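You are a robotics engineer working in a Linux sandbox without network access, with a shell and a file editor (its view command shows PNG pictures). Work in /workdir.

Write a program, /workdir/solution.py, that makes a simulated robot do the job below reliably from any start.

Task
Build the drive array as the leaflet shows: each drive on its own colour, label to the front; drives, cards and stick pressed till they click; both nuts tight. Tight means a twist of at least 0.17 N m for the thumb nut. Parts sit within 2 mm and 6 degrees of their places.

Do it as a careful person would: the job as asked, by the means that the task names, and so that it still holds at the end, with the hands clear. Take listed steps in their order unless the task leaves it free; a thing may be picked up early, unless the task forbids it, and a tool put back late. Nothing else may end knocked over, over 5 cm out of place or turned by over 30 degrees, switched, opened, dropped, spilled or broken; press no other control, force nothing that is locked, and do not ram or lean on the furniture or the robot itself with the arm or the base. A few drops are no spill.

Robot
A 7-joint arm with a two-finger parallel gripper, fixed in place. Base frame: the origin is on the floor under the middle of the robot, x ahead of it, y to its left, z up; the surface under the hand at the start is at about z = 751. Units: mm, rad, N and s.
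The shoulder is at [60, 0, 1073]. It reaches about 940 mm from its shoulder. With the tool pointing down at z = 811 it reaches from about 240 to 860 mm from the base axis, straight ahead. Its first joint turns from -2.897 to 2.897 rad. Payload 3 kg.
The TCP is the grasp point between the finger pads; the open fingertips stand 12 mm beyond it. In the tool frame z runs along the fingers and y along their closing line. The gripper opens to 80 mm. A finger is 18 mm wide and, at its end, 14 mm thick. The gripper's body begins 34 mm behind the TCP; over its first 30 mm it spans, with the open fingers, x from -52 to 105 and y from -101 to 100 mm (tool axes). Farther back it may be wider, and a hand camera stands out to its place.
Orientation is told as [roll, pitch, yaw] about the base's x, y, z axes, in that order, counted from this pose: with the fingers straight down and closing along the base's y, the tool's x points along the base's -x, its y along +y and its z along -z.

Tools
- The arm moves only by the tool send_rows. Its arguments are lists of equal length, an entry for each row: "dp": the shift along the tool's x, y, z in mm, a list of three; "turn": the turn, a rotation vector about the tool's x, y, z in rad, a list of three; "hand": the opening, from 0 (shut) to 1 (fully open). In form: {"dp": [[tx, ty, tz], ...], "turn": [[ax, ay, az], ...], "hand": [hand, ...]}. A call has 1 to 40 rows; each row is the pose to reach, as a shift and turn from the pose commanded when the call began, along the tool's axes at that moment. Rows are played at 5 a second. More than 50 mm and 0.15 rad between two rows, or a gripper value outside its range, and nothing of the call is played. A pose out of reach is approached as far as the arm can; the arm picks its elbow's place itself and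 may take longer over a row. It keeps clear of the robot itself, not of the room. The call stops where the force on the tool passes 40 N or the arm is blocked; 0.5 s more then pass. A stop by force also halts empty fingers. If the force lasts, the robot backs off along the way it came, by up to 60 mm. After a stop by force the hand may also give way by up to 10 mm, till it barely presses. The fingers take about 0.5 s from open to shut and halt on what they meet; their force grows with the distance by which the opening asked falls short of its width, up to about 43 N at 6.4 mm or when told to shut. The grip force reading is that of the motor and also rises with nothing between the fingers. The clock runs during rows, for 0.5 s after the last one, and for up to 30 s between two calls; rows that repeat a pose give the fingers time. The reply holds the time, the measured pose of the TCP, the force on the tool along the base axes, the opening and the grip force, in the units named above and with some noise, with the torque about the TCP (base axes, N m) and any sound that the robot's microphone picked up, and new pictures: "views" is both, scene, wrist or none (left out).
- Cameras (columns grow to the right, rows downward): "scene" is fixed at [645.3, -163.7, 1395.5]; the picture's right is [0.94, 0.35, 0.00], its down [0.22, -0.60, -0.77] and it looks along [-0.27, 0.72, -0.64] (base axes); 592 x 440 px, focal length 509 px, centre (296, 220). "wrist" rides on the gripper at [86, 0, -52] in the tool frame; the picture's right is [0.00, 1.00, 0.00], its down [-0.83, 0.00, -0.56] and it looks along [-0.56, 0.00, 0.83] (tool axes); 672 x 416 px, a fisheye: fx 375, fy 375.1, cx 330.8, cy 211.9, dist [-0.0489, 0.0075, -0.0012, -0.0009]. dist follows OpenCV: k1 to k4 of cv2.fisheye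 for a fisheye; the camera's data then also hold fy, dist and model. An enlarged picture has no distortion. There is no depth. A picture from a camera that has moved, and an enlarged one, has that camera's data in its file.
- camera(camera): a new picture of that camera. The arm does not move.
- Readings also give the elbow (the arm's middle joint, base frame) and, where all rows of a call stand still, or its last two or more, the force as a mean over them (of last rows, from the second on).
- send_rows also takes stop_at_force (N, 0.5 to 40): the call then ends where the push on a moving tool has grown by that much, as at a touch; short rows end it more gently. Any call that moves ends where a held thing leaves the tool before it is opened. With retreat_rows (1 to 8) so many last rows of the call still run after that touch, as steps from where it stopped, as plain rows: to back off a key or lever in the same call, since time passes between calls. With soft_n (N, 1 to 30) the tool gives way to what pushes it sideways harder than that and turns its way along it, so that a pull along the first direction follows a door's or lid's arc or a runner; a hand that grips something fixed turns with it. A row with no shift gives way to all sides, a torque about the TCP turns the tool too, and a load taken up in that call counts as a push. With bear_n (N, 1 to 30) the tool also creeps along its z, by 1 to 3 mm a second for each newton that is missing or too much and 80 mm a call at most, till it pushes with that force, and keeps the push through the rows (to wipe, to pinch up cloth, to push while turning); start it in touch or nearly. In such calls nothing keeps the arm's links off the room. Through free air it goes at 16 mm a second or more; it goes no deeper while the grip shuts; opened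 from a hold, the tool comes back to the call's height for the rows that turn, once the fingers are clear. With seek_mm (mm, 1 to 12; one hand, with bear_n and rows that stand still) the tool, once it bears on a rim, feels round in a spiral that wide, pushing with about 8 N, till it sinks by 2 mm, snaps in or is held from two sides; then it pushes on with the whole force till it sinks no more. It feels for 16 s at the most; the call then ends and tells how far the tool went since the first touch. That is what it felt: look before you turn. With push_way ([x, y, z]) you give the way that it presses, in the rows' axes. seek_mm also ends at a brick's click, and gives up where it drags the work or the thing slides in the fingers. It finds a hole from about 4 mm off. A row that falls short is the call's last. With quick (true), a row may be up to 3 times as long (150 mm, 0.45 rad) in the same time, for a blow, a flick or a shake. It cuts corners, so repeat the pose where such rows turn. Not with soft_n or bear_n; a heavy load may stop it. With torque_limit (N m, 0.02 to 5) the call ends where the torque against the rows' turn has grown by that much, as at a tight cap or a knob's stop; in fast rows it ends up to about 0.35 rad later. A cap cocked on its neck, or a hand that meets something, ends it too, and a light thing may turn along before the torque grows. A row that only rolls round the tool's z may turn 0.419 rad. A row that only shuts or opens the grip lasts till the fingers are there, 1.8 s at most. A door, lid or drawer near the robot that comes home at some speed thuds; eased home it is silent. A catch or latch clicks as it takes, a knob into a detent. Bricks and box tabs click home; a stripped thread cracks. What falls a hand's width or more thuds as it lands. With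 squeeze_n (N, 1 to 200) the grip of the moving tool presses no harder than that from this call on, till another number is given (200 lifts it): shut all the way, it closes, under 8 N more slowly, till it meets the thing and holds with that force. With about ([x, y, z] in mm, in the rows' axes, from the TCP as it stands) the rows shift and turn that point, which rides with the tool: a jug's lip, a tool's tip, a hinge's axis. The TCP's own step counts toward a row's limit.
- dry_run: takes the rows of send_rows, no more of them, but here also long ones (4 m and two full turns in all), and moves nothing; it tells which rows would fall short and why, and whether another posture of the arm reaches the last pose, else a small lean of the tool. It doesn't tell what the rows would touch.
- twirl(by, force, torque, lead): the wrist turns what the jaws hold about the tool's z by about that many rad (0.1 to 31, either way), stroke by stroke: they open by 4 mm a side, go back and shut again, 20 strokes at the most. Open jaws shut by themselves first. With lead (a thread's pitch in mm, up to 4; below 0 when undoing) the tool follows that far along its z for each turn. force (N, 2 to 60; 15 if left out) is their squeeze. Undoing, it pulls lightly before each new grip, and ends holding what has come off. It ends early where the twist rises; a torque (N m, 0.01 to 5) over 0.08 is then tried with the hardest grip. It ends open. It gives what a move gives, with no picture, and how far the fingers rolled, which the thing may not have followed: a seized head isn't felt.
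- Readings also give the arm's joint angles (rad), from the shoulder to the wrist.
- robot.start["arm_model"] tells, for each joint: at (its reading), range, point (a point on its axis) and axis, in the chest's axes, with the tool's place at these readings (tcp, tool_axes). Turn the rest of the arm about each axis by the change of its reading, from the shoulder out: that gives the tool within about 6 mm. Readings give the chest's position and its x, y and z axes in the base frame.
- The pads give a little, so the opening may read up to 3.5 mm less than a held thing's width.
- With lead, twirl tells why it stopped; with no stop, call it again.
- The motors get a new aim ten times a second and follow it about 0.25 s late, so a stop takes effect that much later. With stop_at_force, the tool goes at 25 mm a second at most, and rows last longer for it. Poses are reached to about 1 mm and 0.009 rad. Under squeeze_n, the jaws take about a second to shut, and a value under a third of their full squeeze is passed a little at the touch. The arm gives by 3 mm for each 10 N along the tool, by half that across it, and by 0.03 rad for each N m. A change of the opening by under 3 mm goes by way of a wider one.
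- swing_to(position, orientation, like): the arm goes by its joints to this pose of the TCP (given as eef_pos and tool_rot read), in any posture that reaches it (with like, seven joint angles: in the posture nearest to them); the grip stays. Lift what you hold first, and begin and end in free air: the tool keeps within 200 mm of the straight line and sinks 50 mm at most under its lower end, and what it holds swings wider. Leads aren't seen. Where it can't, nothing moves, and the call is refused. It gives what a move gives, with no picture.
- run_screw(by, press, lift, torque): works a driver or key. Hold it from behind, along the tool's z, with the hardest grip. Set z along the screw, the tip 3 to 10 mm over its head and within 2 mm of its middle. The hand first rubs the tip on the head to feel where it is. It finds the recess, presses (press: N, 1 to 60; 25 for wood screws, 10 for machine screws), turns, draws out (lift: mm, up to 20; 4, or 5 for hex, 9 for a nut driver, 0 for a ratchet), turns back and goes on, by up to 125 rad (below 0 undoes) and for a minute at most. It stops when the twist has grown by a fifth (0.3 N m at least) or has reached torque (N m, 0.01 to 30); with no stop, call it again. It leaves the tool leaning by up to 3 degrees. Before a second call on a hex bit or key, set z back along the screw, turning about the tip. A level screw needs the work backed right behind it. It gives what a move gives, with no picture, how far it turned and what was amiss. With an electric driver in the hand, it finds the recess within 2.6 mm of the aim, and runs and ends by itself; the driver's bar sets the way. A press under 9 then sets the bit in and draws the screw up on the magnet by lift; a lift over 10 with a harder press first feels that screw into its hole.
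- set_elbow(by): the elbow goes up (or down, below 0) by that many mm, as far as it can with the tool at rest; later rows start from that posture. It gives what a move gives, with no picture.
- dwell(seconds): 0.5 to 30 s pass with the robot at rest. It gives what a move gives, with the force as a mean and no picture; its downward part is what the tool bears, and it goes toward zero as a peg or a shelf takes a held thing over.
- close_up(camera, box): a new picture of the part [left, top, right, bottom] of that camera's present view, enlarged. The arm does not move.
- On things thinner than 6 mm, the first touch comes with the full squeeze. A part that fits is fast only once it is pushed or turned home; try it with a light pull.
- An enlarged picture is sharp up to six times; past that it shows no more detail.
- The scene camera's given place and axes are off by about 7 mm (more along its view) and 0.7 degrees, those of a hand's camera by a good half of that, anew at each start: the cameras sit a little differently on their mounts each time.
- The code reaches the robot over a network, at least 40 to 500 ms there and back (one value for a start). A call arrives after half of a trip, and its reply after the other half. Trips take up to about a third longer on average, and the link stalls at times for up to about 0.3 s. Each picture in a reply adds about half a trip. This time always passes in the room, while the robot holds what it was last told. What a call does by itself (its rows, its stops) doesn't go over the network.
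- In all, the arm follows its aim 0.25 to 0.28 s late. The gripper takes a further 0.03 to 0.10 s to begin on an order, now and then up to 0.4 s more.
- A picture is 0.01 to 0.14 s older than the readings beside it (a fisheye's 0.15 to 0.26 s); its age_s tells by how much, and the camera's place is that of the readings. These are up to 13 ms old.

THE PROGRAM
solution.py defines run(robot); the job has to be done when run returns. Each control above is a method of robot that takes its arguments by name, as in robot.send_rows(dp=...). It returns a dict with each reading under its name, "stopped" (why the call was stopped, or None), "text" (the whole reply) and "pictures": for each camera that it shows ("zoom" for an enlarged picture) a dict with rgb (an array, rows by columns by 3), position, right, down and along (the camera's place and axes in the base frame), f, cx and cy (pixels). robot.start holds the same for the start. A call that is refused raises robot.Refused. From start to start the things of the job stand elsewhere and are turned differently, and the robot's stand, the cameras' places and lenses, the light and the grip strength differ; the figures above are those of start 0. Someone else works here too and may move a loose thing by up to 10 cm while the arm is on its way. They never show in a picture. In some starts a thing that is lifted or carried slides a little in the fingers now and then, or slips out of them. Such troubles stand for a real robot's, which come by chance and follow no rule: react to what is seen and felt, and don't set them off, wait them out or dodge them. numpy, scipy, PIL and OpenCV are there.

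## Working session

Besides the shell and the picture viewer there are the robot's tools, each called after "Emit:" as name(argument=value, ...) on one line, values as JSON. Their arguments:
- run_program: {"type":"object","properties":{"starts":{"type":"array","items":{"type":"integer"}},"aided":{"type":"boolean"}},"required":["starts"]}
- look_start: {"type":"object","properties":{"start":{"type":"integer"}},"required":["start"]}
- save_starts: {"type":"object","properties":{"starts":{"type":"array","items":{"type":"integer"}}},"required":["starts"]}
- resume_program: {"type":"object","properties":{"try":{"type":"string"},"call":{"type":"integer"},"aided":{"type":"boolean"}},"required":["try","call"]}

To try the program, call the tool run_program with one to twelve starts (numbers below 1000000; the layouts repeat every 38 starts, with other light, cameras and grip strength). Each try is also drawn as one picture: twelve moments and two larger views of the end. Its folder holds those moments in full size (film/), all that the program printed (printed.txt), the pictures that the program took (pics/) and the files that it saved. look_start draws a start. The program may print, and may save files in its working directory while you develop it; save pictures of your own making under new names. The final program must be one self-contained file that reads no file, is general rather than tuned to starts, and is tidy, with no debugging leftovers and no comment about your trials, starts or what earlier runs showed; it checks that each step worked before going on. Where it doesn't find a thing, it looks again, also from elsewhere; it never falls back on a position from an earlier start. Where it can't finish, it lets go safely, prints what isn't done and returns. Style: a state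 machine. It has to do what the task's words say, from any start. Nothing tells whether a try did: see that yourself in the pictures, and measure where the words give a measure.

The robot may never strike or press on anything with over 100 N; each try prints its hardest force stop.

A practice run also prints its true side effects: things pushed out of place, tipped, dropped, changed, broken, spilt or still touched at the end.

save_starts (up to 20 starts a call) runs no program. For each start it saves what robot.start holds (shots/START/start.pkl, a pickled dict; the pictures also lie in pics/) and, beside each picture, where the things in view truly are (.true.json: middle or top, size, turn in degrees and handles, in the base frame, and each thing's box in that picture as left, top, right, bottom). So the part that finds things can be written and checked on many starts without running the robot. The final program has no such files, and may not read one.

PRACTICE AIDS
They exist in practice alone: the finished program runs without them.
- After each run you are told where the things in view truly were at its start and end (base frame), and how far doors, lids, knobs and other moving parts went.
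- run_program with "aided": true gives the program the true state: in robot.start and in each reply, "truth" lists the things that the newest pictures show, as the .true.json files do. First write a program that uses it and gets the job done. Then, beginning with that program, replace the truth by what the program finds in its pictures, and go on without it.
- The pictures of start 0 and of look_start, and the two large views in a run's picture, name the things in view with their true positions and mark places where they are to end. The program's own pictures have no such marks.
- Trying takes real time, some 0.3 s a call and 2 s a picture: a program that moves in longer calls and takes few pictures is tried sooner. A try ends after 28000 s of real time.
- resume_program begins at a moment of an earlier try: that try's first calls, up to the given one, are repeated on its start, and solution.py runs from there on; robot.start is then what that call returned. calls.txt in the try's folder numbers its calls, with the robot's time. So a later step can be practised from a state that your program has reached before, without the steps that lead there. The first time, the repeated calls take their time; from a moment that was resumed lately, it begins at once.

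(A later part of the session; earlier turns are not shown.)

```bash
cd /workdir && cat src/10_head.py src/30_vision.py src/35_finder.py
```

```text
"""Builds the drive array that the leaflet shows.

Every part is found by fitting the edges of its model to pictures of the hand camera, which is
first calibrated on the chassis.  A grip is chosen that is free at the part's stand and at its
seat, the part is measured again in the fingers, and it is set in by feel.  A state machine
(class Job) takes the parts in the leaflet's order and checks every step before the next.

Units are mm, rad and N.  Poses are 4x4 matrices in the base frame.  A part's own frame has its
origin in the middle of its foot, with z up.
"""
import functools
import itertools
from collections import namedtuple

import cv2
import numpy as np
from scipy.optimize import least_squares
from scipy.spatial.transform import Rotation

UP = np.array([0.0, 0.0, 1.0])
TOOL_DOWN = np.diag([-1.0, 1.0, -1.0])


# ----------------------------------------------------------------------------- geometry

def rot(vector):
    return cv2.Rodrigues(np.asarray(vector, float))[0]


def rotvec(R):
    return Rotation.from_matrix(R).as_rotvec()


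def frame(position=(0, 0, 0), R=np.eye(3)):
    T = np.eye(4)
    T[:3, :3], T[:3, 3] = R, position
    return T


def flat(x=0.0, y=0.0, z=0.0, yaw=0.0):
    return frame((x, y, z), rot(UP * yaw))


def inverse(T):
    return frame(-T[:3, :3].T @ T[:3, 3], T[:3, :3].T)


def apply(T, points):
    return np.asarray(points, float) @ T[:3, :3].T + T[:3, 3]


def shifted(T, by):
    return frame(T[:3, 3] + by, T[:3, :3])


def raised(T, by):
    return shifted(T, UP * by)


def yaw_of(T):
    return np.arctan2(T[1, 0], T[0, 0])


def lean_of(T):
    return np.arccos(min(1.0, abs(T[2, 2])))


def upright(T):
    return T[2, 2] > 0.85


def angle_between(A, B):
    return np.linalg.norm(rotvec(A[:3, :3].T @ B[:3, :3]))


def distance(A, B):
    return np.linalg.norm(A[:3, 3] - B[:3, 3])


def unit(v):
    return v / (np.linalg.norm(v, axis=-1, keepdims=True) + 1e-12)


def wrapped(angle, period=2 * np.pi):
    return (angle + period / 2) % period - period / 2


def spaced(low, high, step):
    return np.linspace(low, high, max(2, int(np.ceil((high - low) / step)) + 1))


# ----------------------------------------------------------------------------- pictures and fitting

CAMERA_PLACE = np.array([86.39, 0.0, -52.1])
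CAMERA_AXES = np.array([[0, 1, 0], [-0.8269, 0, -0.5624], [-0.5624, 0, 0.8269]])


class Picture:
    """A picture with its camera, which sits on `carrier`; screens: (solids, pose) of the robot."""

    def __init__(self, data, carrier, mount, screens):
        self.rgb = np.asarray(data['rgb'])
        self.size = np.array(self.rgb.shape[1::-1])
        self.f = np.array([data['f'], data.get('fy', data['f'])])
        self.centre = np.array([data['cx'], data['cy']]) - 0.5
        self.dist = data.get('dist') if data.get('model') == 'fisheye' else None
        self.given = np.array(data['position'], float), np.array([data[k] for k in ('right', 'down', 'along')], float)
        self.carrier, self.screens = carrier, screens
        self.cast = np.zeros(3, np.float32)
        self.correct(mount)

    def tone(self):
        return cv2.GaussianBlur(np.sqrt(np.float32(self.rgb) + 4), (0, 0), 0.8)

    def correct(self, mount):
        """mount: how the camera truly sits, as shift (mm) and turn (mrad) in the carrier's axes."""
        R = self.carrier[:3, :3]
        self.eye = self.given[0] + R @ mount[:3]
        self.axes = self.given[1] @ rot(R @ mount[3:] / 1000).T

    def project(self, points):
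        return self.pixels((points - self.eye) @ self.axes.T)

    def pixels(self, v):
        if self.dist is None:
            return v[..., :2] / np.maximum(v[..., 2:], 1e-3) * self.f + self.centre
        r = np.linalg.norm(v[..., :2], axis=-1, keepdims=True) + 1e-9
        a = np.minimum(np.arctan2(r, v[..., 2:]), 1.4)
        return v[..., :2] / r * a * np.polyval([*self.dist[::-1], 1], a * a) * self.f + self.centre

    def inside(self, pixels, border=2):
        return ((pixels > border) & (pixels < self.size - 1 - border)).all(-1)

    def unhidden(self, points, others=()):
        """Which points are hidden neither by the robot nor by the (model, pose) pairs."""
        return ~hidden_by(self.screens + [(m.solids, T) for m, T in others], self.eye, points)

    def shows(self, points, others=()):
        return self.inside(self.project(points)) & self.unhidden(points, others)

    def past_robot(self):
        """For each pixel, 1 where the robot does not cover it."""
        free = np.ones(self.rgb.shape[:2], np.uint8)
        for solids, pose in self.screens:
            for solid in solids:
                v = (apply(pose, solid.middle + (solid.vertices() - solid.middle) * 1.25) - self.eye) @ self.axes.T
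                if v[:, 2].min() > 5:
                    cv2.fillConvexPoly(free, cv2.convexHull(np.int32(np.clip(self.pixels(v), -3000, 3000))), 0)
        return free


def finger_solids(opening, sides=(-1, 1)):
    """From the pad up: width, inner and outer face, and the span along the tool's z."""
    steps = [(18.4, 0, 13.8, -6, 12), (19, 3, 17, -10, -6), (20, 6, 19.8, -15, -10),
             (20.5, 8, 23, -21, -15), (21, 9, 25.5, -34, -21)]
    return [Solid(width, outer - inner, z0, z1, 0, side * (opening + inner + outer) / 2)
            for side in sides for width, inner, outer, z0, z1 in steps]


def sample(image, pixels):
    grid = np.float32(pixels).reshape(len(pixels), -1, 2)
    values = cv2.remap(image, grid[..., 0], grid[..., 1], cv2.INTER_LINEAR, borderMode=cv2.BORDER_REPLICATE)
    return values.reshape(pixels.shape[:-1] + image.shape[2:])


class Edges:
    """A model's edge pieces in one picture, with the strength of the colour step across each."""
    STEP = 0.5

    def __init__(self, picture, model, pose, reach, others=(), floor=-1.0):
        points, spans = model.seen_edges(apply(inverse(pose), picture.eye))
        world = apply(pose, points)
        pixel = picture.project(world)
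        along = picture.project(apply(pose, points + spans / 2)) - picture.project(apply(pose, points - spans / 2))
        length = np.linalg.norm(along, axis=1)
        keep = picture.inside(pixel, 5) & picture.unhidden(world, others) & (points[:, 2] > floor) & (length > 1)
        self.picture, self.points, self.pixel = picture, points[keep], pixel[keep]
        self.normal = unit(along[keep])[:, ::-1] * [1, -1]
        self.scale = picture.f[0] / np.linalg.norm(world[keep] - picture.eye, axis=1)
        self.weight = np.minimum(length[keep] / self.scale / model.step, 1.0)
        if not keep.any():
            self.offsets, self.strength = np.zeros(3), np.zeros((0, 3))
            return
        n = int(np.clip(reach * self.scale.mean(), 3, 90) / self.STEP)
        self.offsets = np.arange(-n, n + 1) * self.STEP
        across = np.arange(-n - 2, n + 3) * self.STEP
        grid = (self.pixel[:, None, None] + self.normal[:, None, None] * across[None, :, None, None]
                + along[keep][:, None, None] * np.linspace(-0.4, 0.4, 7)[None, None, :, None])
        profile = sample(picture.tone, grid).mean(2)
        self.strength = np.linalg.norm(profile[:, 4:] - profile[:, :-4], axis=-1)

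    def shift(self, pose):
        """How far, in pixels, each piece lies from where it was sampled."""
        return ((self.picture.project(apply(pose, self.points)) - self.pixel) * self.normal).sum(1)

    def merit(self, blur):
        """Strength from 0 to 1, only where it peaks, spread over blur pixels."""
        s = np.float32(self.strength)
        crisp = np.maximum(s - cv2.blur(s, (25, 1), borderType=cv2.BORDER_REPLICATE) * 0.8, 0)
        width = 2 * int(blur / self.STEP / 2) + 1
        spread = cv2.dilate(crisp / (crisp + 0.35), np.ones((1, width), np.uint8))
        return cv2.GaussianBlur(spread, (0, 0), sigmaX=0.5 + width / 4, sigmaY=0.01)

    def match(self, window):
        """Picks the likeliest step within about window mm of each piece."""
        s = self.strength
        peak = np.zeros(s.shape, bool)
        peak[:, 1:-1] = (s[:, 1:-1] > s[:, :-2]) & (s[:, 1:-1] >= s[:, 2:])
        near = np.exp(-0.5 * (self.offsets / np.maximum(window * self.scale, 1.2)[:, None]) ** 2)
        value = peak * s / (s + 0.5) * near
        row, k = np.arange(len(s)), np.clip(value.argmax(1), 1, s.shape[1] - 2)
        a, b, c = s[row, k - 1], s[row, k], s[row, k + 1]
        self.found = self.offsets[k] + self.STEP * np.clip(0.5 * (a - c) / np.minimum(a - 2 * b + c, -1e-6), -1, 1)
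        self.trust = (value[row, k] > 0.02) * np.clip((b - 0.08) / 0.5, 0, 1)

    def misfit(self, pose):
        return (self.shift(pose) - self.found) / self.scale


Fit = namedtuple('Fit', 'pose quality edges spread')


def twisted(pose, basis, x, pivot):
    """The pose moved by x along basis (rows: shift and turn about the pivot, in the model's axes)."""
    twist = x @ basis
    R = rot(twist[3:])
    return pose @ frame(twist[:3] + pivot - R @ pivot, R)


def slopes(edges, pose, basis, pivot):
    return np.stack([edges.shift(twisted(pose, basis, x, pivot)) - edges.shift(pose)
                     for x in np.eye(len(basis)) * 0.01], 1) * 100


def search(sets, pose, basis, pivot, limits):
    """The best of a grid of moves along the first rows of basis."""
    step = max(0.35, np.prod(2 * np.array(limits)) ** (1 / len(limits)) / 9000 ** (1 / len(limits)))
    grid = np.array(list(itertools.product(*[spaced(-v, v, step) for v in limits])))
    basis = basis[:len(limits)]
    score = -0.03 * ((grid / limits) ** 2).sum(1) * sum(e.weight.sum() for e in sets) / 3
    for e in sets:
        merit = e.merit(step * e.scale.mean())
        k = np.rint((grid @ slopes(e, pose, basis, pivot).T - e.offsets[0]) / e.STEP).astype(int)
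        score += merit[np.arange(len(merit)), np.clip(k, 0, merit.shape[1] - 1)] @ e.weight
    return twisted(pose, basis, grid[score.argmax()], pivot), step


def fit(pictures, model, pose, basis, limits, doubt, pivot=None, others=(), floor=-1.0):
    """Fits a model to pictures, starting from pose.

    basis: the ways it may move, each scaled to move its edges by about 1 mm.  The first
    len(limits) ways are searched that far; doubt tells how far each way is expected to be off.
    """
    pivot = model.middle if pivot is None else pivot

    def gather(at, reach):
        sets = [Edges(p, model, at, reach, others, floor) for p in pictures]
        return [e for e in sets if len(e.points)]

    while len(limits):
        sets = gather(pose, 1.2 * np.linalg.norm(limits) + 1)
        if not sets:
            break
        pose, step = search(sets, pose, basis, pivot, limits)
        limits = [min(v, 2.5 * step) for v in limits] if step > 0.6 else ()
    start, x = pose, np.zeros(len(basis))
    for window in (0.7, 0.5, 0.35, 0.3):
        sets = gather(pose, 3 * window)
        if not sets:
            return Fit(pose, 0.0, [], np.full(len(basis), 99.0))
        for e in sets:
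            e.match(window)
        J = np.vstack([slopes(e, pose, basis, pivot) / e.scale[:, None] for e in sets])
        r = np.concatenate([e.misfit(pose) for e in sets])
        tolerance = np.concatenate([np.maximum(0.6 * window, 0.6 / e.scale) for e in sets])
        w = np.concatenate([e.weight * e.trust for e in sets])
        prior, dx = np.diag(1 / np.square(doubt)), np.zeros(len(basis))
        for _ in range(4):
            agree = 1 / (1 + ((r + J @ dx) / tolerance) ** 2) ** 2
            H = J.T * (w * agree / 0.3 ** 2) @ J + prior
            dx = -np.linalg.solve(H, J.T @ (w * agree / 0.3 ** 2 * r) + prior @ x)
        x += dx
        pose = twisted(start, basis, x, pivot)
    good = np.abs(r + J @ dx) < 2 * tolerance
    quality = w[good].sum() / max(sum(e.weight.sum() for e in sets), 4.0)
    return Fit(pose, quality, sets, np.sqrt(np.diag(np.linalg.inv(H))))


def free_basis(model, R=np.eye(3)):
    """Shift along x and y, turn about z; then shift along z, turn about x and about y; R: the model's turn."""
    return np.kron(np.diag([1, 1 / model.radius]), R)[[0, 1, 5, 2, 3, 4]]


def evidence(found, chance=0.55):
    """By how many edge pieces those that were seen exceed the share that chance may give."""
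    return (found.quality - chance) * sum(e.weight.sum() for e in found.edges)


def calibrate(sights, start, fits, doubt):
    """How a camera sits (see Picture.correct) and where the models are, as far as each is in doubt.

    sights: (picture, model) pairs, with all models at the pose `start`; fits: of those models to those pictures.
    """
    basis, doubt = free_basis(MODELS['chassis']), np.array(doubt)
    sets = [e for f in fits for e in f.edges]

    def posed(x):
        for picture, _ in sights:
            picture.correct(x[:6])
        return twisted(start, basis, x[6:], np.zeros(3))

    def misfit(x):
        pose = posed(x)
        return np.concatenate([e.misfit(pose) * np.sqrt(e.weight * e.trust) for e in sets] + [0.2 * x / doubt])

    x = np.zeros(12)
    for window, loss, scale in ((0.6, 'soft_l1', 0.5), (0.4, 'cauchy', 0.2), (0.3, 'cauchy', 0.15)):
        x = least_squares(misfit, x, loss=loss, f_scale=scale, x_scale=doubt).x
        pose = posed(x)
        sets = [e for e in (Edges(*sight, pose, 3 * window) for sight in sights) if len(e.points)]
        for e in sets:
            e.match(window)
    return x[:6], pose, np.median(np.abs(np.concatenate([e.misfit(pose)[e.trust > 0.5] for e in sets])))

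# ----------------------------------------------------------------------------- finding things

PALETTE = {
    'mat': (172, 160, 132), 'board': (50, 86, 60), 'purple': (112, 80, 135), 'teal': (55, 100, 98),
    'crimson': (105, 45, 40), 'white': (215, 207, 183), 'orange': (260, 152, 80), 'black': (72, 71, 69),
    'steel': (150, 146, 139), 'brass': (215, 168, 76), 'red': (205, 75, 66), 'yellow': (235, 195, 62),
    'green': (82, 158, 90), 'blue': (76, 112, 192),
}


def shade(rgb):
    """Two measures of hue and one of brightness, all of which the light merely shifts."""
    r, g, b = np.moveaxis(np.log(np.float32(rgb) + 12), -1, 0)
    return np.stack([r - g, b - g, (r + g + b) / 3], -1)


def likeness(shades, colour):
    """From 0 to 1; a colour may show paler or deeper, and darker or lighter, than it is."""
    aim = shade(PALETTE[colour])
    depth = np.linalg.norm(aim[:2])
    way = aim[:2] / (depth + 1e-3)
    d = shades - aim
    along, across = d[..., :2] @ way, d[..., :2] @ [way[1], -way[0]]
    slack = 0.05 + 0.3 * depth * (colour != 'mat'), 0.05 + 0.12 * depth
    return np.float32(np.exp(-0.5 * ((along / slack[0]) ** 2 + (across / slack[1]) ** 2 + (d[..., 2] / 0.45) ** 2)))


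def balance(picture, points):
    """Sets the picture's colour cast from points that mostly lie on the bare mat."""
    pixels = picture.project(points)
    pixels = pixels[picture.inside(pixels) & picture.unhidden(points)]
    if len(pixels) > 12:
        picture.cast = np.median(shade(sample(picture.rgb, pixels)), axis=0) - shade(PALETTE['mat'])


# lines: middles and spans of level edge pieces; patches: (colour, points, weight); period: of its turn
Template = namedtuple('Template', 'lines patches period')


class Overview:
    """Pictures laid onto level planes above a patch of the table, to find things by template."""
    BINS = 8

    def __init__(self, pictures, place, size, step):
        self.pictures, self.place, self.step = pictures, place, step
        x, y = np.meshgrid(*[np.arange(-s / 2, s / 2, step) for s in size])
        self.grid = np.stack([x, y, 0 * x], -1)
        self.maps = {}

    def views(self, z):
        points = apply(self.place, self.grid + UP * z)
        for picture in self.pictures:
            pixels = np.float32(picture.project(points))
            yield picture, pixels, picture.inside(pixels) & (sample(picture.past_robot, pixels) > 0)

    def edge_maps(self, z):
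        """For each direction, how clearly the pictures agree on an edge along it."""
        if z not in self.maps:
            total, count = 0, 0.5
            for picture, pixels, seen in self.views(z):
                tone = cv2.GaussianBlur(sample(picture.tone, pixels), (0, 0), 0.6)
                gx, gy = (cv2.Sobel(tone, cv2.CV_32F, *d) / 4 for d in ((1, 0), (0, 1)))
                xx, yy, xy = (cv2.blur(v.sum(-1), (3, 3)) for v in (gx * gx, gy * gy, gx * gy))
                size = np.sqrt(xx + yy)
                gain = seen / ((size + 0.6) * (size + 0.05))
                total = total + np.array([np.maximum(((yy - xx) * np.cos(a) - 2 * xy * np.sin(a)) * gain, 0)
                                          for a in np.arange(self.BINS) * 2 * np.pi / self.BINS], np.float32)
                count = count + seen
            self.maps[z] = np.float32(total / count)
        return self.maps[z]

    def colour_map(self, z, colour):
        if (z, colour) not in self.maps:
            total, count = 0, 0.5
            for picture, pixels, seen in self.views(z):
                total = total + seen * likeness(shade(sample(picture.rgb, pixels)) - picture.cast, colour)
                count = count + seen
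            self.maps[z, colour] = np.float32(total / count)
        return self.maps[z, colour]

    def summed(self, layers, points, yaw):
        """For each place, the mean of the layers at the points turned by yaw."""
        h, w = self.grid.shape[:2]
        total = np.zeros((h, w), np.float32)
        for layer, (x, y) in zip(layers, np.rint(apply(flat(yaw=yaw), points)[:, :2] / self.step).astype(int)):
            if abs(x) < w and abs(y) < h:
                total[max(0, -y):h - max(0, y), max(0, -x):w - max(0, x)] += \
                    layer[max(0, y):h - max(0, -y), max(0, x):w - max(0, -x)]
        return total / len(points)

    def find(self, template, count=1, apart=20.0, allowed=True):
        """The best matches as (score, pose), the best first."""
        points, spans = template.lines
        heights = [4 * int(round(z / 4)) for z in points[:, 2]]
        slants = np.arctan2(spans[:, 1], spans[:, 0])
        radius = np.linalg.norm(points[:, :2], axis=1).max()
        best = turn = np.zeros(self.grid.shape[:2], np.float32)
        for yaw in spaced(0, template.period, 1.6 * self.step / radius)[:-1]:
            bins = np.rint((slants + yaw) / np.pi * self.BINS).astype(int) % self.BINS
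            lines = self.summed([self.edge_maps(z)[k] for z, k in zip(heights, bins)], points, yaw)
            colours = sum(weight * self.summed([self.colour_map(p[0, 2], colour)] * len(p), p, yaw)
                          for colour, p, weight in template.patches)
            score = lines * (0.1 + np.maximum(colours, 0))
            best, turn = np.maximum(best, score), np.where(score > best, np.float32(yaw), turn)
        best, found = best * allowed, []
        for _ in range(count):
            k = np.unravel_index(best.argmax(), best.shape)
            found.append((float(best[k]), self.place @ flat(*self.grid[k][:2], 0, turn[k])))
            best[np.linalg.norm(self.grid - self.grid[k], axis=-1) < apart] = 0
        return found


def ring(figure, step):
    return cut(figure, np.roll(figure, -1, 0), step)[:2]


def spread(pieces, count):
    """So many of the edge pieces, evenly spread along their length."""
    length = np.cumsum(np.linalg.norm(pieces[1], axis=1))
    pick = np.searchsorted(length, (np.arange(count) + 0.5) / count * length[-1])
    return pieces[0][pick], pieces[1][pick]


def lattice(xs, ys, z):
    return np.array([(x, y, z) for x in xs for y in ys], float)


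def chassis_template():
    patches = [('board', lattice(range(-110, 111, 44), (-55, 55), BOARD), 0.6)]
    patches += [(colour, lattice((-18, 0, 18), (y - 3.5, y + 3.5), 20), 0.15) for colour, y in BAYS.items()]
    return Template(ring(rounded(248, 130, BOARD), 20), patches, 2 * np.pi)


def mat_template():
    inner, outer = (ring(rounded(*MAT + 2 * d, 0), 70)[0] for d in (-25, 25))
    return Template(ring(rounded(*MAT, 0), 50), [('mat', inner, 1.0), ('mat', outer, -0.6)], np.pi)


def part_template(model, colours, rest=np.eye(4), period=2 * np.pi):
    """What a part shows from above as it rests; colours: one for each of its solids, or None."""
    points, spans = model.seen_edges(apply(inverse(rest), UP * 500))
    points, spans = apply(rest, points), spans @ rest[:3, :3].T
    level = np.abs(spans[:, 2]) < 0.3 * np.linalg.norm(spans, axis=1)
    patches = []
    for solid, colour in zip(model.solids, colours):
        if colour:
            corners = apply(rest, solid.vertices())
            low, high = corners.min(0), corners.max(0)
            z = 4 * int((high[2] - min(4.0, (high[2] - low[2]) / 2)) / 4 + 0.5)
            (x, y), size = (low + high)[:2] / 2, (high - low)[:2]
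            for extent, weight in ((np.maximum(size - 4, 0.5), 1.0), (size + 12, -0.6)):
                figure = rounded(*extent, z, x, y, extent.min() / (2 if size.max() < 1.1 * size.min() < 30 else 8))
                patches.append((colour, spread(ring(figure, 1), 10)[0], weight / sum(map(bool, colours))))
    return Template(spread((points[level], spans[level]), 40), patches, period)
```

```bash
cd /workdir && cat src/40_arm.py; cat devtail.py; cat t38.py; cat sn.py
```

```text
# ----------------------------------------------------------------------------- the arm

Posture = namedtuple('Posture', 'joints slack balls')


class Chain:
    """The arm's joints, with the elbow at its top."""
    UPPER, FORE, KNEE, WRIST, HAND = 316.0, 384.0, 82.5, 88.0, 207.0
    RADII = np.array([46, 46, 52, 46, 58, 58, 45, 62, 62])
    BOUNDS = np.array([[-2.8, 2.8], [-1.6, 1.6], [0.78, 3.0], [-1.3, 1.3], [0.12, 3.0], [-3.55, 1.98]])

    def __init__(self, start):
        self.shoulder = np.add(start['chest position'], start['arm_model']['point'][0])

    def solve(self, tools):
        """For tool poses: joints 1, 2 and 4 to 7, how far they are from their bounds, balls on the arm."""
        z, tcp = tools[..., :3, 2], tools[..., :3, 3]
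        hub = tcp - self.HAND * z - self.shoulder
        axis = unit(np.cross(UP, hub))
        a, b = np.hypot(self.UPPER, self.KNEE), np.hypot(self.FORE, self.KNEE)
        bend_a, bend_b = np.arctan2(self.KNEE, self.UPPER), np.arctan2(self.KNEE, self.FORE)
        for _ in range(10):
            wrist = hub - self.WRIST * unit(np.cross(z, axis))
            out, d = unit(wrist * [1, 1, 0]), np.linalg.norm(wrist, axis=-1)
            q2 = (np.arccos(wrist[..., 2] / d) - bend_a
                  - np.arccos(np.clip((a * a + d * d - b * b) / (2 * a * d), -1, 1)))
            q4 = np.pi + bend_a + bend_b - np.arccos(np.clip((a * a + b * b - d * d) / (2 * a * b), -1, 1))
            fore = out * np.sin(q2 + q4)[..., None] + UP * np.cos(q2 + q4)[..., None]
            axis = unit(axis + 2 * unit(np.cross(fore, z)))

        def turn(u, v, about):
            return np.arctan2((np.cross(u, v) * about).sum(-1), (u * v).sum(-1))

        joints = np.stack([np.arctan2(out[..., 1], out[..., 0]), q2, q4, turn(np.cross(UP, out), axis, fore),
                           turn(fore, z, axis), wrapped(turn(axis, tools[..., :3, 1], z) + 0.785) - 0.785], -1)
        slack = np.minimum(joints - self.BOUNDS[:, 0], self.BOUNDS[:, 1] - joints).min(-1)
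        wrist = wrist + self.shoulder
        balls = [tcp - k * z for k in (120, 160, 207, 235)]
        balls += [wrist - back * fore + side * axis for back, side in ((0, 0), (0, 75), (100, 85), (200, 30), (280, 0))]
        return Posture(joints, slack, np.stack(balls, -2))

    def tool(self, joints):
        q1, q2, q4, q5, q6, q7 = joints
        upper = rot(UP * q1) @ rot([0, q2, 0])
        fore = upper @ rot([0, q4, 0])
        hand = fore @ rot(UP * q5) @ rot([0, q6, 0])
        tcp = upper @ [self.KNEE, 0, self.UPPER] + fore @ [-self.KNEE, 0, self.FORE] + hand @ [-self.WRIST, 0, self.HAND]
        return frame(self.shoulder + tcp, hand @ rot(UP * q7))

    def sweep(self, start, goal):
        """Tool poses on the way from one set of joints to another."""
        count = int(np.abs(goal - start).max() / 0.04) + 2
        return [self.tool(q) for q in np.linspace(start, goal, count)]


def between(A, B, share):
    turn = rot(share * rotvec(A[:3, :3].T @ B[:3, :3]))
    return frame(A[:3, 3] + share * (B[:3, 3] - A[:3, 3]), A[:3, :3] @ turn)


def line(A, B, step):
    count = int(np.ceil(max(distance(A, B) / step, angle_between(A, B) / 0.1, 1e-6)))
    return [between(A, B, (k + 1) / count) for k in range(count)]


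class Trouble(Exception):
    """A step has not worked; args: why, and the state from which to try again."""


class Arm:
    """Keeps the commanded and the measured pose; a move tells whether it ran to its end."""
    SHUT = 0.3

    def __init__(self, robot):
        self.robot, self.chain = robot, Chain(robot.start)
        self.bias, self.grip = np.zeros(3), 80.0
        self.holding = self.clicked = False
        self.note(robot.start)
        self.home = self.read

    def note(self, reply, aim=None):
        """Takes in the readings; after a stop the commanded pose is the measured one."""
        self.read = frame(reply['eef_pos'], Rotation.from_euler('xyz', reply['tool_rot']).as_matrix() @ TOOL_DOWN)
        self.opening, self.joints = reply['opening'], reply['joint angles']
        self.force = np.array(reply.get('mean force', reply['contact_force']), float)
        self.clicked |= any(sound in str(reply.get('heard')) for sound in ('snap', 'click'))
        self.stopped = reply['stopped'] or next((k for k in reply if k.startswith('out of reach')), None)
        self.aim = self.read if self.stopped or aim is None else aim
        self.settled = False
        if self.holding and (self.opening < self.SHUT or 'left the tool' in str(self.stopped)):
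            self.holding = False
            raise Trouble('it has left the fingers', 'lost')
        return not self.stopped

    @property
    def pose(self):
        """The tool's pose as the hand camera's data have it."""
        return shifted(self.read, self.bias)

    def rows(self, poses, **options):
        """Plays one row for each pose."""
        for first in range(0, len(poses), 40):
            aims = poses[first:first + 40]
            steps = [inverse(self.aim) @ T for T in aims]
            reply = self.robot.send_rows(dp=[T[:3, 3].tolist() for T in steps],
                                         turn=[rotvec(T[:3, :3]).tolist() for T in steps],
                                         hand=[self.grip / 80] * len(steps), **options)
            if not self.note(reply, aims[-1]):
                return False
        return True

    def rest(self, rows=2, **options):
        self.settled = self.rows([self.aim] * rows, **options)
        return self.settled

    def swing(self, goal):
        """Goes by the joints, and so keeps the elbow at its top."""
        like = np.insert(self.chain.solve(goal).joints, 2, 0.0)
        angles = Rotation.from_matrix(goal[:3, :3] @ TOOL_DOWN).as_euler('xyz')
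        try:
            reply = self.robot.swing_to(position=goal[:3, 3].tolist(), orientation=angles.tolist(), like=like.tolist())
        except self.robot.Refused:
            joints = self.chain.solve(self.aim).joints, self.chain.solve(goal).joints
            return self.rows(self.chain.sweep(*joints)[1:-1] + [goal])
        return self.note(reply, goal)

    def feel(self, goal, force, step=5):
        """Moves slowly to the goal, till it pushes with that force; a load that it sheds does not count."""
        start, way = self.aim, unit((goal - self.aim)[:3, 3])
        if self.rows(line(start, goal, step), stop_at_force=min(force + max(self.force @ way - 2, 0), 40)):
            return True
        if 'on the row' in self.stopped:
            self.aim = shifted(start, way * (way @ (self.read - start)[:3, 3]))
        return False

    def trimmed(self, target, point):
        """The aim that brings the tool to the target, most exactly at a point in its own axes.

        The arm takes its aim in steps of 1 mm and half a degree, so the trims are such steps too.
        """
        pose, notch = self.pose, np.radians(0.5)
        turn = rot(np.round(rotvec(target[:3, :3] @ pose[:3, :3].T) / notch * 0.85) * notch)
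        miss = apply(target, point) - pose[:3, 3] - turn @ pose[:3, :3] @ point
        return frame(self.aim[:3, 3] + np.round(miss * [0.85, 0.85, 1]), turn @ self.aim[:3, :3])

    def lower(self, target, point, heights, force=5):
        """Comes down to these heights over the target and trims on the way, since joints at rest stick."""
        return all(self.feel(self.trimmed(raised(target, h), point), force) for h in heights)

    def seek(self, force, width):
        """Feels round on a rim till what the hand holds or bears on sinks."""
        self.rows([self.aim] * 3, bear_n=force, seek_mm=width, push_way=(self.aim[:3, :3].T @ -UP).tolist())
        self.aim = self.read

        self.grip, self.holding = float(np.clip(opening, 0, 80)), False
        return self.rest(3)

    def weigh(self):
        self.rest(8)
        return -self.force[2]

    def twirl(self, by, torque):
        """Screws on what is between the fingers; tells why it stopped, if it did."""
        self.note(self.robot.twirl(by=by, force=45, torque=torque, lead=np.sign(by) * NUT_PITCH))
        self.grip = min(self.opening, 80.0)
        return self.stopped or ''


class Eyes:
    """The two cameras; mounts: how each of them truly sits (see Picture.correct)."""

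    def __init__(self, arm):
        self.arm, self.robot = arm, arm.robot
        self.first = self.robot.start['pictures']
        self.mounts = {'wrist': np.zeros(6), 'scene': np.zeros(6)}
        self.casts = {'wrist': np.zeros(3, np.float32), 'scene': np.zeros(3, np.float32)}

    def wrap(self, camera, data, tool):
        fingers = finger_solids(self.arm.opening)
        if camera == 'wrist':
            carrier, screens = tool, [(fingers + [Solid(44, 204, -100, -34)], tool)]
        else:
            shoulder, (joints, _, balls) = self.arm.chain.shoulder, self.arm.chain.solve(tool)
            elbow = shoulder + rot(UP * joints[0]) @ rot([0, joints[1], 0]) @ [Chain.KNEE, 0, Chain.UPPER]
            links = [(a, b, 60) for a, b in ((shoulder - UP * 330, shoulder), (shoulder, elbow), (elbow, balls[-1]))]
            spots = [(p, r) for a, b, r in links for p in np.linspace(a, b, 4)] + list(zip(balls, Chain.RADII))
            cubes = [Solid(1.7 * r, 1.7 * r, z - r, z + r, x, y) for (x, y, z), r in spots]
            carrier, screens = np.eye(4), [(fingers + BODY, tool), (cubes, np.eye(4))]
        picture = Picture(data, carrier, self.mounts[camera], screens)
        picture.cast = self.casts[camera]
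        return picture

    def lens(self, camera, tool):
        """The camera as it would stand with the tool there; its picture is of no use."""
        data = dict(self.first[camera])
        if camera == 'wrist':
            data.update(zip(('right', 'down', 'along'), CAMERA_AXES @ tool[:3, :3].T), position=apply(tool, CAMERA_PLACE))
        return self.wrap(camera, data, tool)

    def picture(self, camera, points=None):
        """A new picture, enlarged round the points if some are given."""
        arm = self.arm
        if not arm.settled:
            arm.rest()
        if points is None:
            data = self.robot.camera(camera=camera)['pictures'][camera]
        else:
            lens = self.lens(camera, arm.pose)
            pixels = np.clip(lens.project(points), 0, lens.size)
            shape = np.ones(2) if camera == 'wrist' else lens.size / lens.size[0]
            half = shape * np.clip((np.ptp(pixels, axis=0) / shape).max() / 2, 50, 200)
            middle = np.clip((pixels.min(0) + pixels.max(0)) / 2, half, lens.size - half)
            box = [int(v) for v in np.r_[middle - half, middle + half]]
            data = self.robot.close_up(camera=camera, box=box)['pictures']['zoom']
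        tool = arm.pose
        if camera == 'wrist':
            tool = shifted(arm.read, data['position'] - apply(arm.read, CAMERA_PLACE))
            arm.bias += 0.3 * (tool - arm.pose)[:3, 3]
        return self.wrap(camera, data, tool)

# ---- development wrapper
import pickle, time, os, traceback
np.set_printoptions(precision=2, suppress=True, linewidth=220)
import sys,types
_M=types.ModuleType('core'); sys.modules['core']=_M
for _c in (Solid,Model,Plan,Grip): _c.__module__='core'; setattr(_M,_c.__name__,_c)
LOG=open('log.txt','w'); T0=time.time()
def log(*a): print(*a,file=LOG,flush=True)
def brief(T): return '%s r%s'%(T[:3,3].round(1),np.degrees(rotvec(T[:3,:3])).round(1))
class Spy:
    def __init__(s,robot,n=0): s.r=robot; s.n=n; s.start=robot.start; s.Refused=robot.Refused; s.job=None; s.pics=0; s.inhand=None
    def __getattr__(s,name):
        def call(**kw):
            try: r=getattr(s.r,name)(**kw)
            except s.Refused as e: log('    REFUSED',name,str(e)[:200]); s.n+=1; raise
            s.n+=1
            if 'truth' in r and s.job: watch(s,r)
            if 'eef_pos' not in r: s.pics+=1; return r
            extra=[l for l in r['text'].split('\n') if l.split(':')[0] not in ('t','eef_pos','tool_rot','contact_force','wrist_torque','opening','grip_force','joint angles','elbow','chest position','chest axes','mean force','mean torque') and not l.startswith('joints allow')]
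            extra=['STOP' if l.startswith('stopped in row') and 'as much as was asked' in l else l for l in extra]
            opts={k:(np.round(v,2).tolist()) for k,v in kw.items() if k not in('dp','turn','hand','like','orientation','position')}
            j=s.job; rel=''
            T=j and shifted(frame(r['eef_pos'],Rotation.from_euler('xyz',r['tool_rot']).as_matrix()@TOOL_DOWN),j.arm.bias)
            if j and j.held is not None and j.state in('insert','park'): rel='rel '+brief(inverse(j.goal)@T@j.held)
            elif j and j.state in('press','tighten'): rel='tcp '+str(apply(inverse(j.goal),T[:3,3]).round(1))+(' left %.1f'%(T[2,3]-j.target[2,3]) if j.state=='press' else ' q%s'%np.round(r['joint angles'],1) if name=='twirl' else '')
            extra=[l for l in extra if not l.startswith('stops so far')]
            if extra or rel or (j and j.state=='pick' and kw.get('dp') and not np.any(kw['dp'])):
                log('    #%d %s'%(s.n,name[:5]),len(kw.get('dp',())),opts or '','t%.0f'%r['t'],'F',r.get('mean force',r['contact_force']),'Q',r.get('mean torque',r['wrist_torque']),'o',r['opening'],rel,' | '.join(extra)[:400])
            return r
        return call
SEEN=[]; KEY={'card':'controller'}
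def watch(s,r):
    j=s.job; things=r['truth']; things=things.get('things',things) if isinstance(things,dict) else things
    tool=frame(r['eef_pos'],Rotation.from_euler('xyz',r['tool_rot']).as_matrix()@TOOL_DOWN) if 'eef_pos' in r else j.arm.read
    for t in things:
        c=np.array(t['centre']); rel=apply(inverse(tool),c)
        if j.held is not None and KEY.get(j.part.kind,j.part.kind) in t['name'] and (j.part.kind!='drive' or j.part.colours[1] in t['name']) and np.linalg.norm(rel-apply(j.held,j.part.model.middle))<35:
            d=apply(inverse(tool@j.held),c)-j.part.model.middle; v=np.r_[d,t.get('tilt',0),np.degrees(wrapped(np.radians(t['yaw'])-yaw_of(tool@j.held),np.pi))]
            if getattr(s,'inhand',None) is None or s.inhand[0] is not j.held or np.abs(v-s.inhand[1]).max()>1.9: log('    HELD #%d'%s.n,j.state,t['name'],v.round(1)); s.inhand=(j.held,v)
            SEEN.append((t['name'],c,t['yaw'],t.get('tilt',0))); del SEEN[:-400]
        elif not any(n==t['name'] and np.linalg.norm(c-p)<2.5 and abs(wrapped(y-t['yaw'],360))<4 and abs(k-t.get('tilt',0))<4 for n,p,y,k in SEEN+FIRST):
            if any(n==t['name'] for n,*_ in FIRST) and s.n>32: log('    TRUTH #%d'%s.n,j.state,t['name'],c,t['yaw'],t.get('tilt'))
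            FIRST.append((t['name'],c,t['yaw'],t.get('tilt',0)))
FIRST=[]
def packed(p): return dict({a:b for a,b in vars(p).items() if a not in('tone','rgb','past_robot')},jpg=cv2.imencode('.jpg',p.rgb,[1,95])[1])
def unpacked(v):
    p=Picture.__new__(Picture); vars(p).update(v); p.rgb=cv2.imdecode(v['jpg'],1); return p
FITS=[]
def keep(tag,model,pictures,pose,f,more=''):
    name=next((n for n,m in MODELS.items() if m is model),'?')
    log('    fit',len(FITS),tag,name,'q%.2f'%f.quality,[len(e.points) for e in f.edges],'d',brief(inverse(pose)@f.pose),more,'s%.2f'%f.spread[:2].max())
    FITS.append(0); pickle.dump((name,[packed(p) for p in pictures],pose,f.pose),open('fit%03d.pkl'%(len(FITS)-1),'wb'))
_fit=fit; LAST=[]
def fit(pictures,model,pose,*a,**k):
    f=_fit(pictures,model,pose,*a,**k); LAST[:]=[pictures]; FL.append(f); del FL[:-60]
    return f
JOB=[]
_loose,_held,_seated=Scene.fit_loose,Scene.fit_held,Scene.fit_seated
def loose(s,part,pictures,pose,reach):
    f=_loose(s,part,pictures,pose,reach)
    if len(pictures)<=2 or (len(pictures)==3 and reach==2): keep('loose',part.model,pictures,pose,f)
    return f
FL=[]
_refine=Scene.refine_scene_camera
def refine(s,part,held,pictures):
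    if not s.sights: return
    n=len(s.marks); _refine(s,part,held,pictures)
    if len(s.marks)>n: log('    refined by',s.marks[-1].pose[:3,3].round(1),s.eyes.mounts['scene'].round(1))
Scene.refine_scene_camera=refine
_refit=Scene.refit_chassis
def refit(s,pictures,*a):
    FL.clear(); before=s.chassis; ok=_refit(s,pictures,*a)
    keep('',MODELS['chassis'],pictures[:2],before,FL[-1]._replace(pose=s.chassis),' '.join('%d'%(100*f.quality) for f in FL)+' NOT'*(not ok)); return ok
Scene.refit_chassis=refit
def held_(s,part,held,pictures,pivots):
    FL.clear(); r=_held(s,part,held,pictures,pivots); tool=LAST[0][0].carrier; b=max(FL,key=lambda f:f.quality)
    keep('held',part.model,LAST[0],tool@held,b,'nom q%.2f %s'%(FL[0].quality,(inverse(tool@held)@FL[0].pose)[:3,3].round(1))+' SURE'*bool(r.sure)+' SLID'*bool(r.slid)); return r
def seated(s,part,seat,heights):
    fits=_seated(s,part,seat,heights); b=max(fits,key=lambda f:f.quality)
    keep('seated',part.model,LAST[0],seat,b,' '.join('%d'%(100*f.quality) for f in fits[:8])); return fits
Scene.fit_loose,Scene.fit_held,Scene.fit_seated=loose,held_,seated
def snapshot(job,spy):
    sc=job.scene; d=dict(n=spy.n,arm={k:v for k,v in vars(job.arm).items() if k not in('robot','chain')},
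        job={k:v for k,v in vars(job).items() if k not in('robot','arm','scene','part')},mat=sc.room.mat,leaflet=sc.room.leaflet,part=sc.parts.index(job.part) if job.part else None,
        scene={k:v for k,v in vars(sc).items() if k not in('arm','eyes','parts','room','pictures','sights','marks')},eyes=dict(mounts=sc.eyes.mounts,casts=sc.eyes.casts),
        parts=[{k:v for k,v in vars(p).items() if k not in('model',)} for p in sc.parts])
    if not os.path.exists('snap0.pkl'): pickle.dump(dict(start=spy.start,pics=[packed(p) for p in sc.pictures]),open('snap0.pkl','wb'))
    pickle.dump(d,open('snap%d.pkl'%spy.n,'wb'))
def restore(robot,folder,n):
    z=pickle.load(open(folder+'/snap0.pkl','rb')); d=pickle.load(open(folder+'/snap%d.pkl'%n,'rb'))
    spy=Spy(robot,n); spy.start=z['start']; job=Job(spy); vars(job.arm).update(d['arm']); vars(job).update(d['job']); sc=job.scene; vars(sc).update(d['scene']); vars(sc.eyes).update(d['eyes'])
    sc.room=Room(job.arm.chain,d['mat']); sc.room.leaflet=d['leaflet']; sc.pictures=[unpacked(v) for v in z['pics']]; order=[]
    for v in d['parts']:
        p=next(p for p in sc.parts if p.name==v['name']); vars(p).update({k:x for k,x in v.items() if k not in('entry','click','seats','weight','early')}); order.append(p)
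    if d['part'] is not None: job.part=order[d['part']]
    return spy,job
def which(robot):
    p=np.array(robot.start['pictures']['scene']['position'])
    return min(CASES,key=lambda s:np.linalg.norm(p-pickle.load(open('/workdir/shots/%d/start.pkl'%s,'rb'))['pictures']['scene']['position']))
def drop(job,height,tilt):
    arm,sc=job.arm,job.scene; spot=job.scene.planner(job.part,[job.plan.grip]).free_spots()[0]; o=job.outline()
    T=max((frame(spot[:3,3],rot(UP*y)@rot([0,tilt,0])@TOOL_DOWN) for y in np.arange(12)*.52),key=lambda T:arm.chain.solve(raised(T,100)).slack)
    T=raised(T,752+height-apply(T,o)[:,2].min()); sc.travel(T,o); arm.grip=80.
    try: arm.rest(6)
    except Trouble: pass
    arm.holding=False; job.state=job.trace(); log('DROPPED',job.state)
CASES={}; RESUME=None; ONLY=None; HOOK=None; Job.PATIENCE=4
_print=print
def print(*a,**k):
    if not k: _print('TROUBLE',*a,file=LOG,flush=True)
    _print(*a,**k)
def run(robot):
    if RESUME: spy,job=restore(robot,*RESUME)
    else: spy=Spy(robot); job=Job(spy)
    spy.job=job; last=None; JOB[:]=[job]; skipped=0
    global ONLY
    dropping=None
    if CASES: ONLY,dropping=CASES[which(robot)]
    if HOOK and HOOK(job): return
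    while job.state!='end':
        st=job.state
        if job.scene.room and st in('choose','locate','insert','tighten','examine','pick','check','press','search','lost','finish'): snapshot(job,spy)
        if st=='choose':
            if last in('survey','search'):
                if last=='survey': log('mount',job.scene.eyes.mounts,'chassis',brief(job.scene.chassis),'mat',brief(job.scene.room.mat))
                for p in job.scene.parts:
                    if not p.done: log('   at',p.name,None if p.pose is None else brief(p.pose),round(p.facing,2) or '')
            if ONLY: job.scene.parts.sort(key=lambda p:not any(k in p.name for k in ONLY))
            if ONLY and all(p.done for p in job.scene.parts if any(k in p.name for k in ONLY)): break
        log('#%d pic%d %s %s (%.0fs)'%(spy.n,spy.pics,st,job.part.name if job.part and st=='locate' else '',time.time()-T0))
        try: job.step()
        except Exception: log(traceback.format_exc()); _print('CRASH',traceback.format_exc()[-400:]); break
        if dropping and st=='lift' and job.state=='carry' and job.part.kind==dropping[0]: drop(job,*dropping[1:]); dropping=None
        if st=='locate' and job.state=='pick':
            p=job.plan; h=p.grip.hold
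            log('    plan %.1f w%.0f lean%.0f pad'%(p.cost,p.grip.width,np.degrees(lean_of(h))),apply(h,PAD).round(1),np.round(p.openings,1),p.seated,'z%.0f'%(p.end[2,3]-752),'turn%.0f'%np.degrees(angle_between(p.start,job.part.pose)) if job.part.turns==1 else '',round(job.part.facing,2) or '')
        if st=='give_up' and job.part and skipped<2:
            skipped+=1; job.part.done=True; job.part.seat=job.part.seats[0] if job.part.seat is None else job.part.seat; job.held=None; job.arm.holding=False; job.state='choose'; job.setbacks=0
        last=st
    _print('done',sum(p.done for p in job.scene.parts)-skipped,'real %.0fs'%(time.time()-T0))
from sn import *
import sys,re,core
_fit=core.fit; FL=[]
def spy(*a,**k):
    f=_fit(*a,**k); FL.append(f); return f
core.fit=spy
for s in sys.argv[1:]:
    run='033_start'+s; ss=snaps(run); n=0; truth=''; cnt=0
    for l in open('runs/%s/log.txt'%run):
        m=re.match(r'#(\d+) pic\d+ (\w+)',l)
        if m: n,state=int(m[1]),m[2]
        if 'HELD' in l: truth=re.sub(r'\s+',' ',l[l.index('['):].strip())
        m=re.match(r'\s+fit (\d+) held',l)
        if m and state=='examine':
            job=job_at(run,max(k for k in ss if k<=n)); sc=job.scene; part=job.part
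            name,pics,p0,p1=load(run,int(m[1])); held=inverse(pics[0].carrier)@p0
            FL.clear(); r=sc.fit_held(part,held,pics,[0]); cnt+=1
            if r.slid or 'SLID' in l: print(s,m[1],name,'old'*('SLID' in l),'new'*bool(r.slid),[int(100*f.quality) for f in FL],[len(e.points) for e in FL[1].edges],re.sub(r'\s+',' ',brief(inverse(held)@r.pose)),'T',truth,flush=True)
    print(s,cnt)
from showfit import *
import glob,re
np.set_printoptions(precision=2,suppress=True,linewidth=200)
def unpacked(v):
    p=Picture.__new__(Picture); vars(p).update(v); p.rgb=cv2.imdecode(v['jpg'],1); return p
def snaps(run): return sorted(int(re.findall(r'snap(\d+)',f)[0]) for f in glob.glob('runs/%s/snap*.pkl'%run))[1:]
def snap(run,n=None):
    z=pickle.load(open('runs/%s/snap0.pkl'%run,'rb')); d=pickle.load(open('runs/%s/snap%d.pkl'%(run,n or snaps(run)[0]),'rb'))
    d['pics']=[unpacked(v) for v in z['pics']]; d['start']=z['start']
    d['scenepic']=Picture(z['start']['pictures']['scene'],np.eye(4),d['eyes']['mounts']['scene'],[])
    return d
def sheet(ims,w=3):
    while len(ims)%w: ims.append(ims[0]*0)
    Image.fromarray(np.vstack([np.hstack(ims[i:i+w]) for i in range(0,len(ims),w)])).save('tmp/v.png')
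class FakeRobot:
    def __init__(s,start): s.start=start
def job_at(run,n):
    d=snap(run,n); job=Job(FakeRobot(d['start'])); vars(job.arm).update(d['arm']); vars(job).update(d['job']); sc=job.scene; vars(sc).update(d['scene']); vars(sc.eyes).update(d['eyes'])
    sc.room=Room(job.arm.chain,d['mat']); sc.room.leaflet=d['leaflet']; sc.pictures=d['pics']; order=[]
    for v in d['parts']:
        p=next(p for p in sc.parts if p.name==v['name']); vars(p).update({k:x for k,x in v.items() if k not in('entry','click','seats','weight','early')}); order.append(p)
    if d['part'] is not None: job.part=order[d['part']]
    return job
def brief(T): return '%s r%s'%(T[:3,3].round(1),np.degrees(rotvec(T[:3,:3])).round(1))
```

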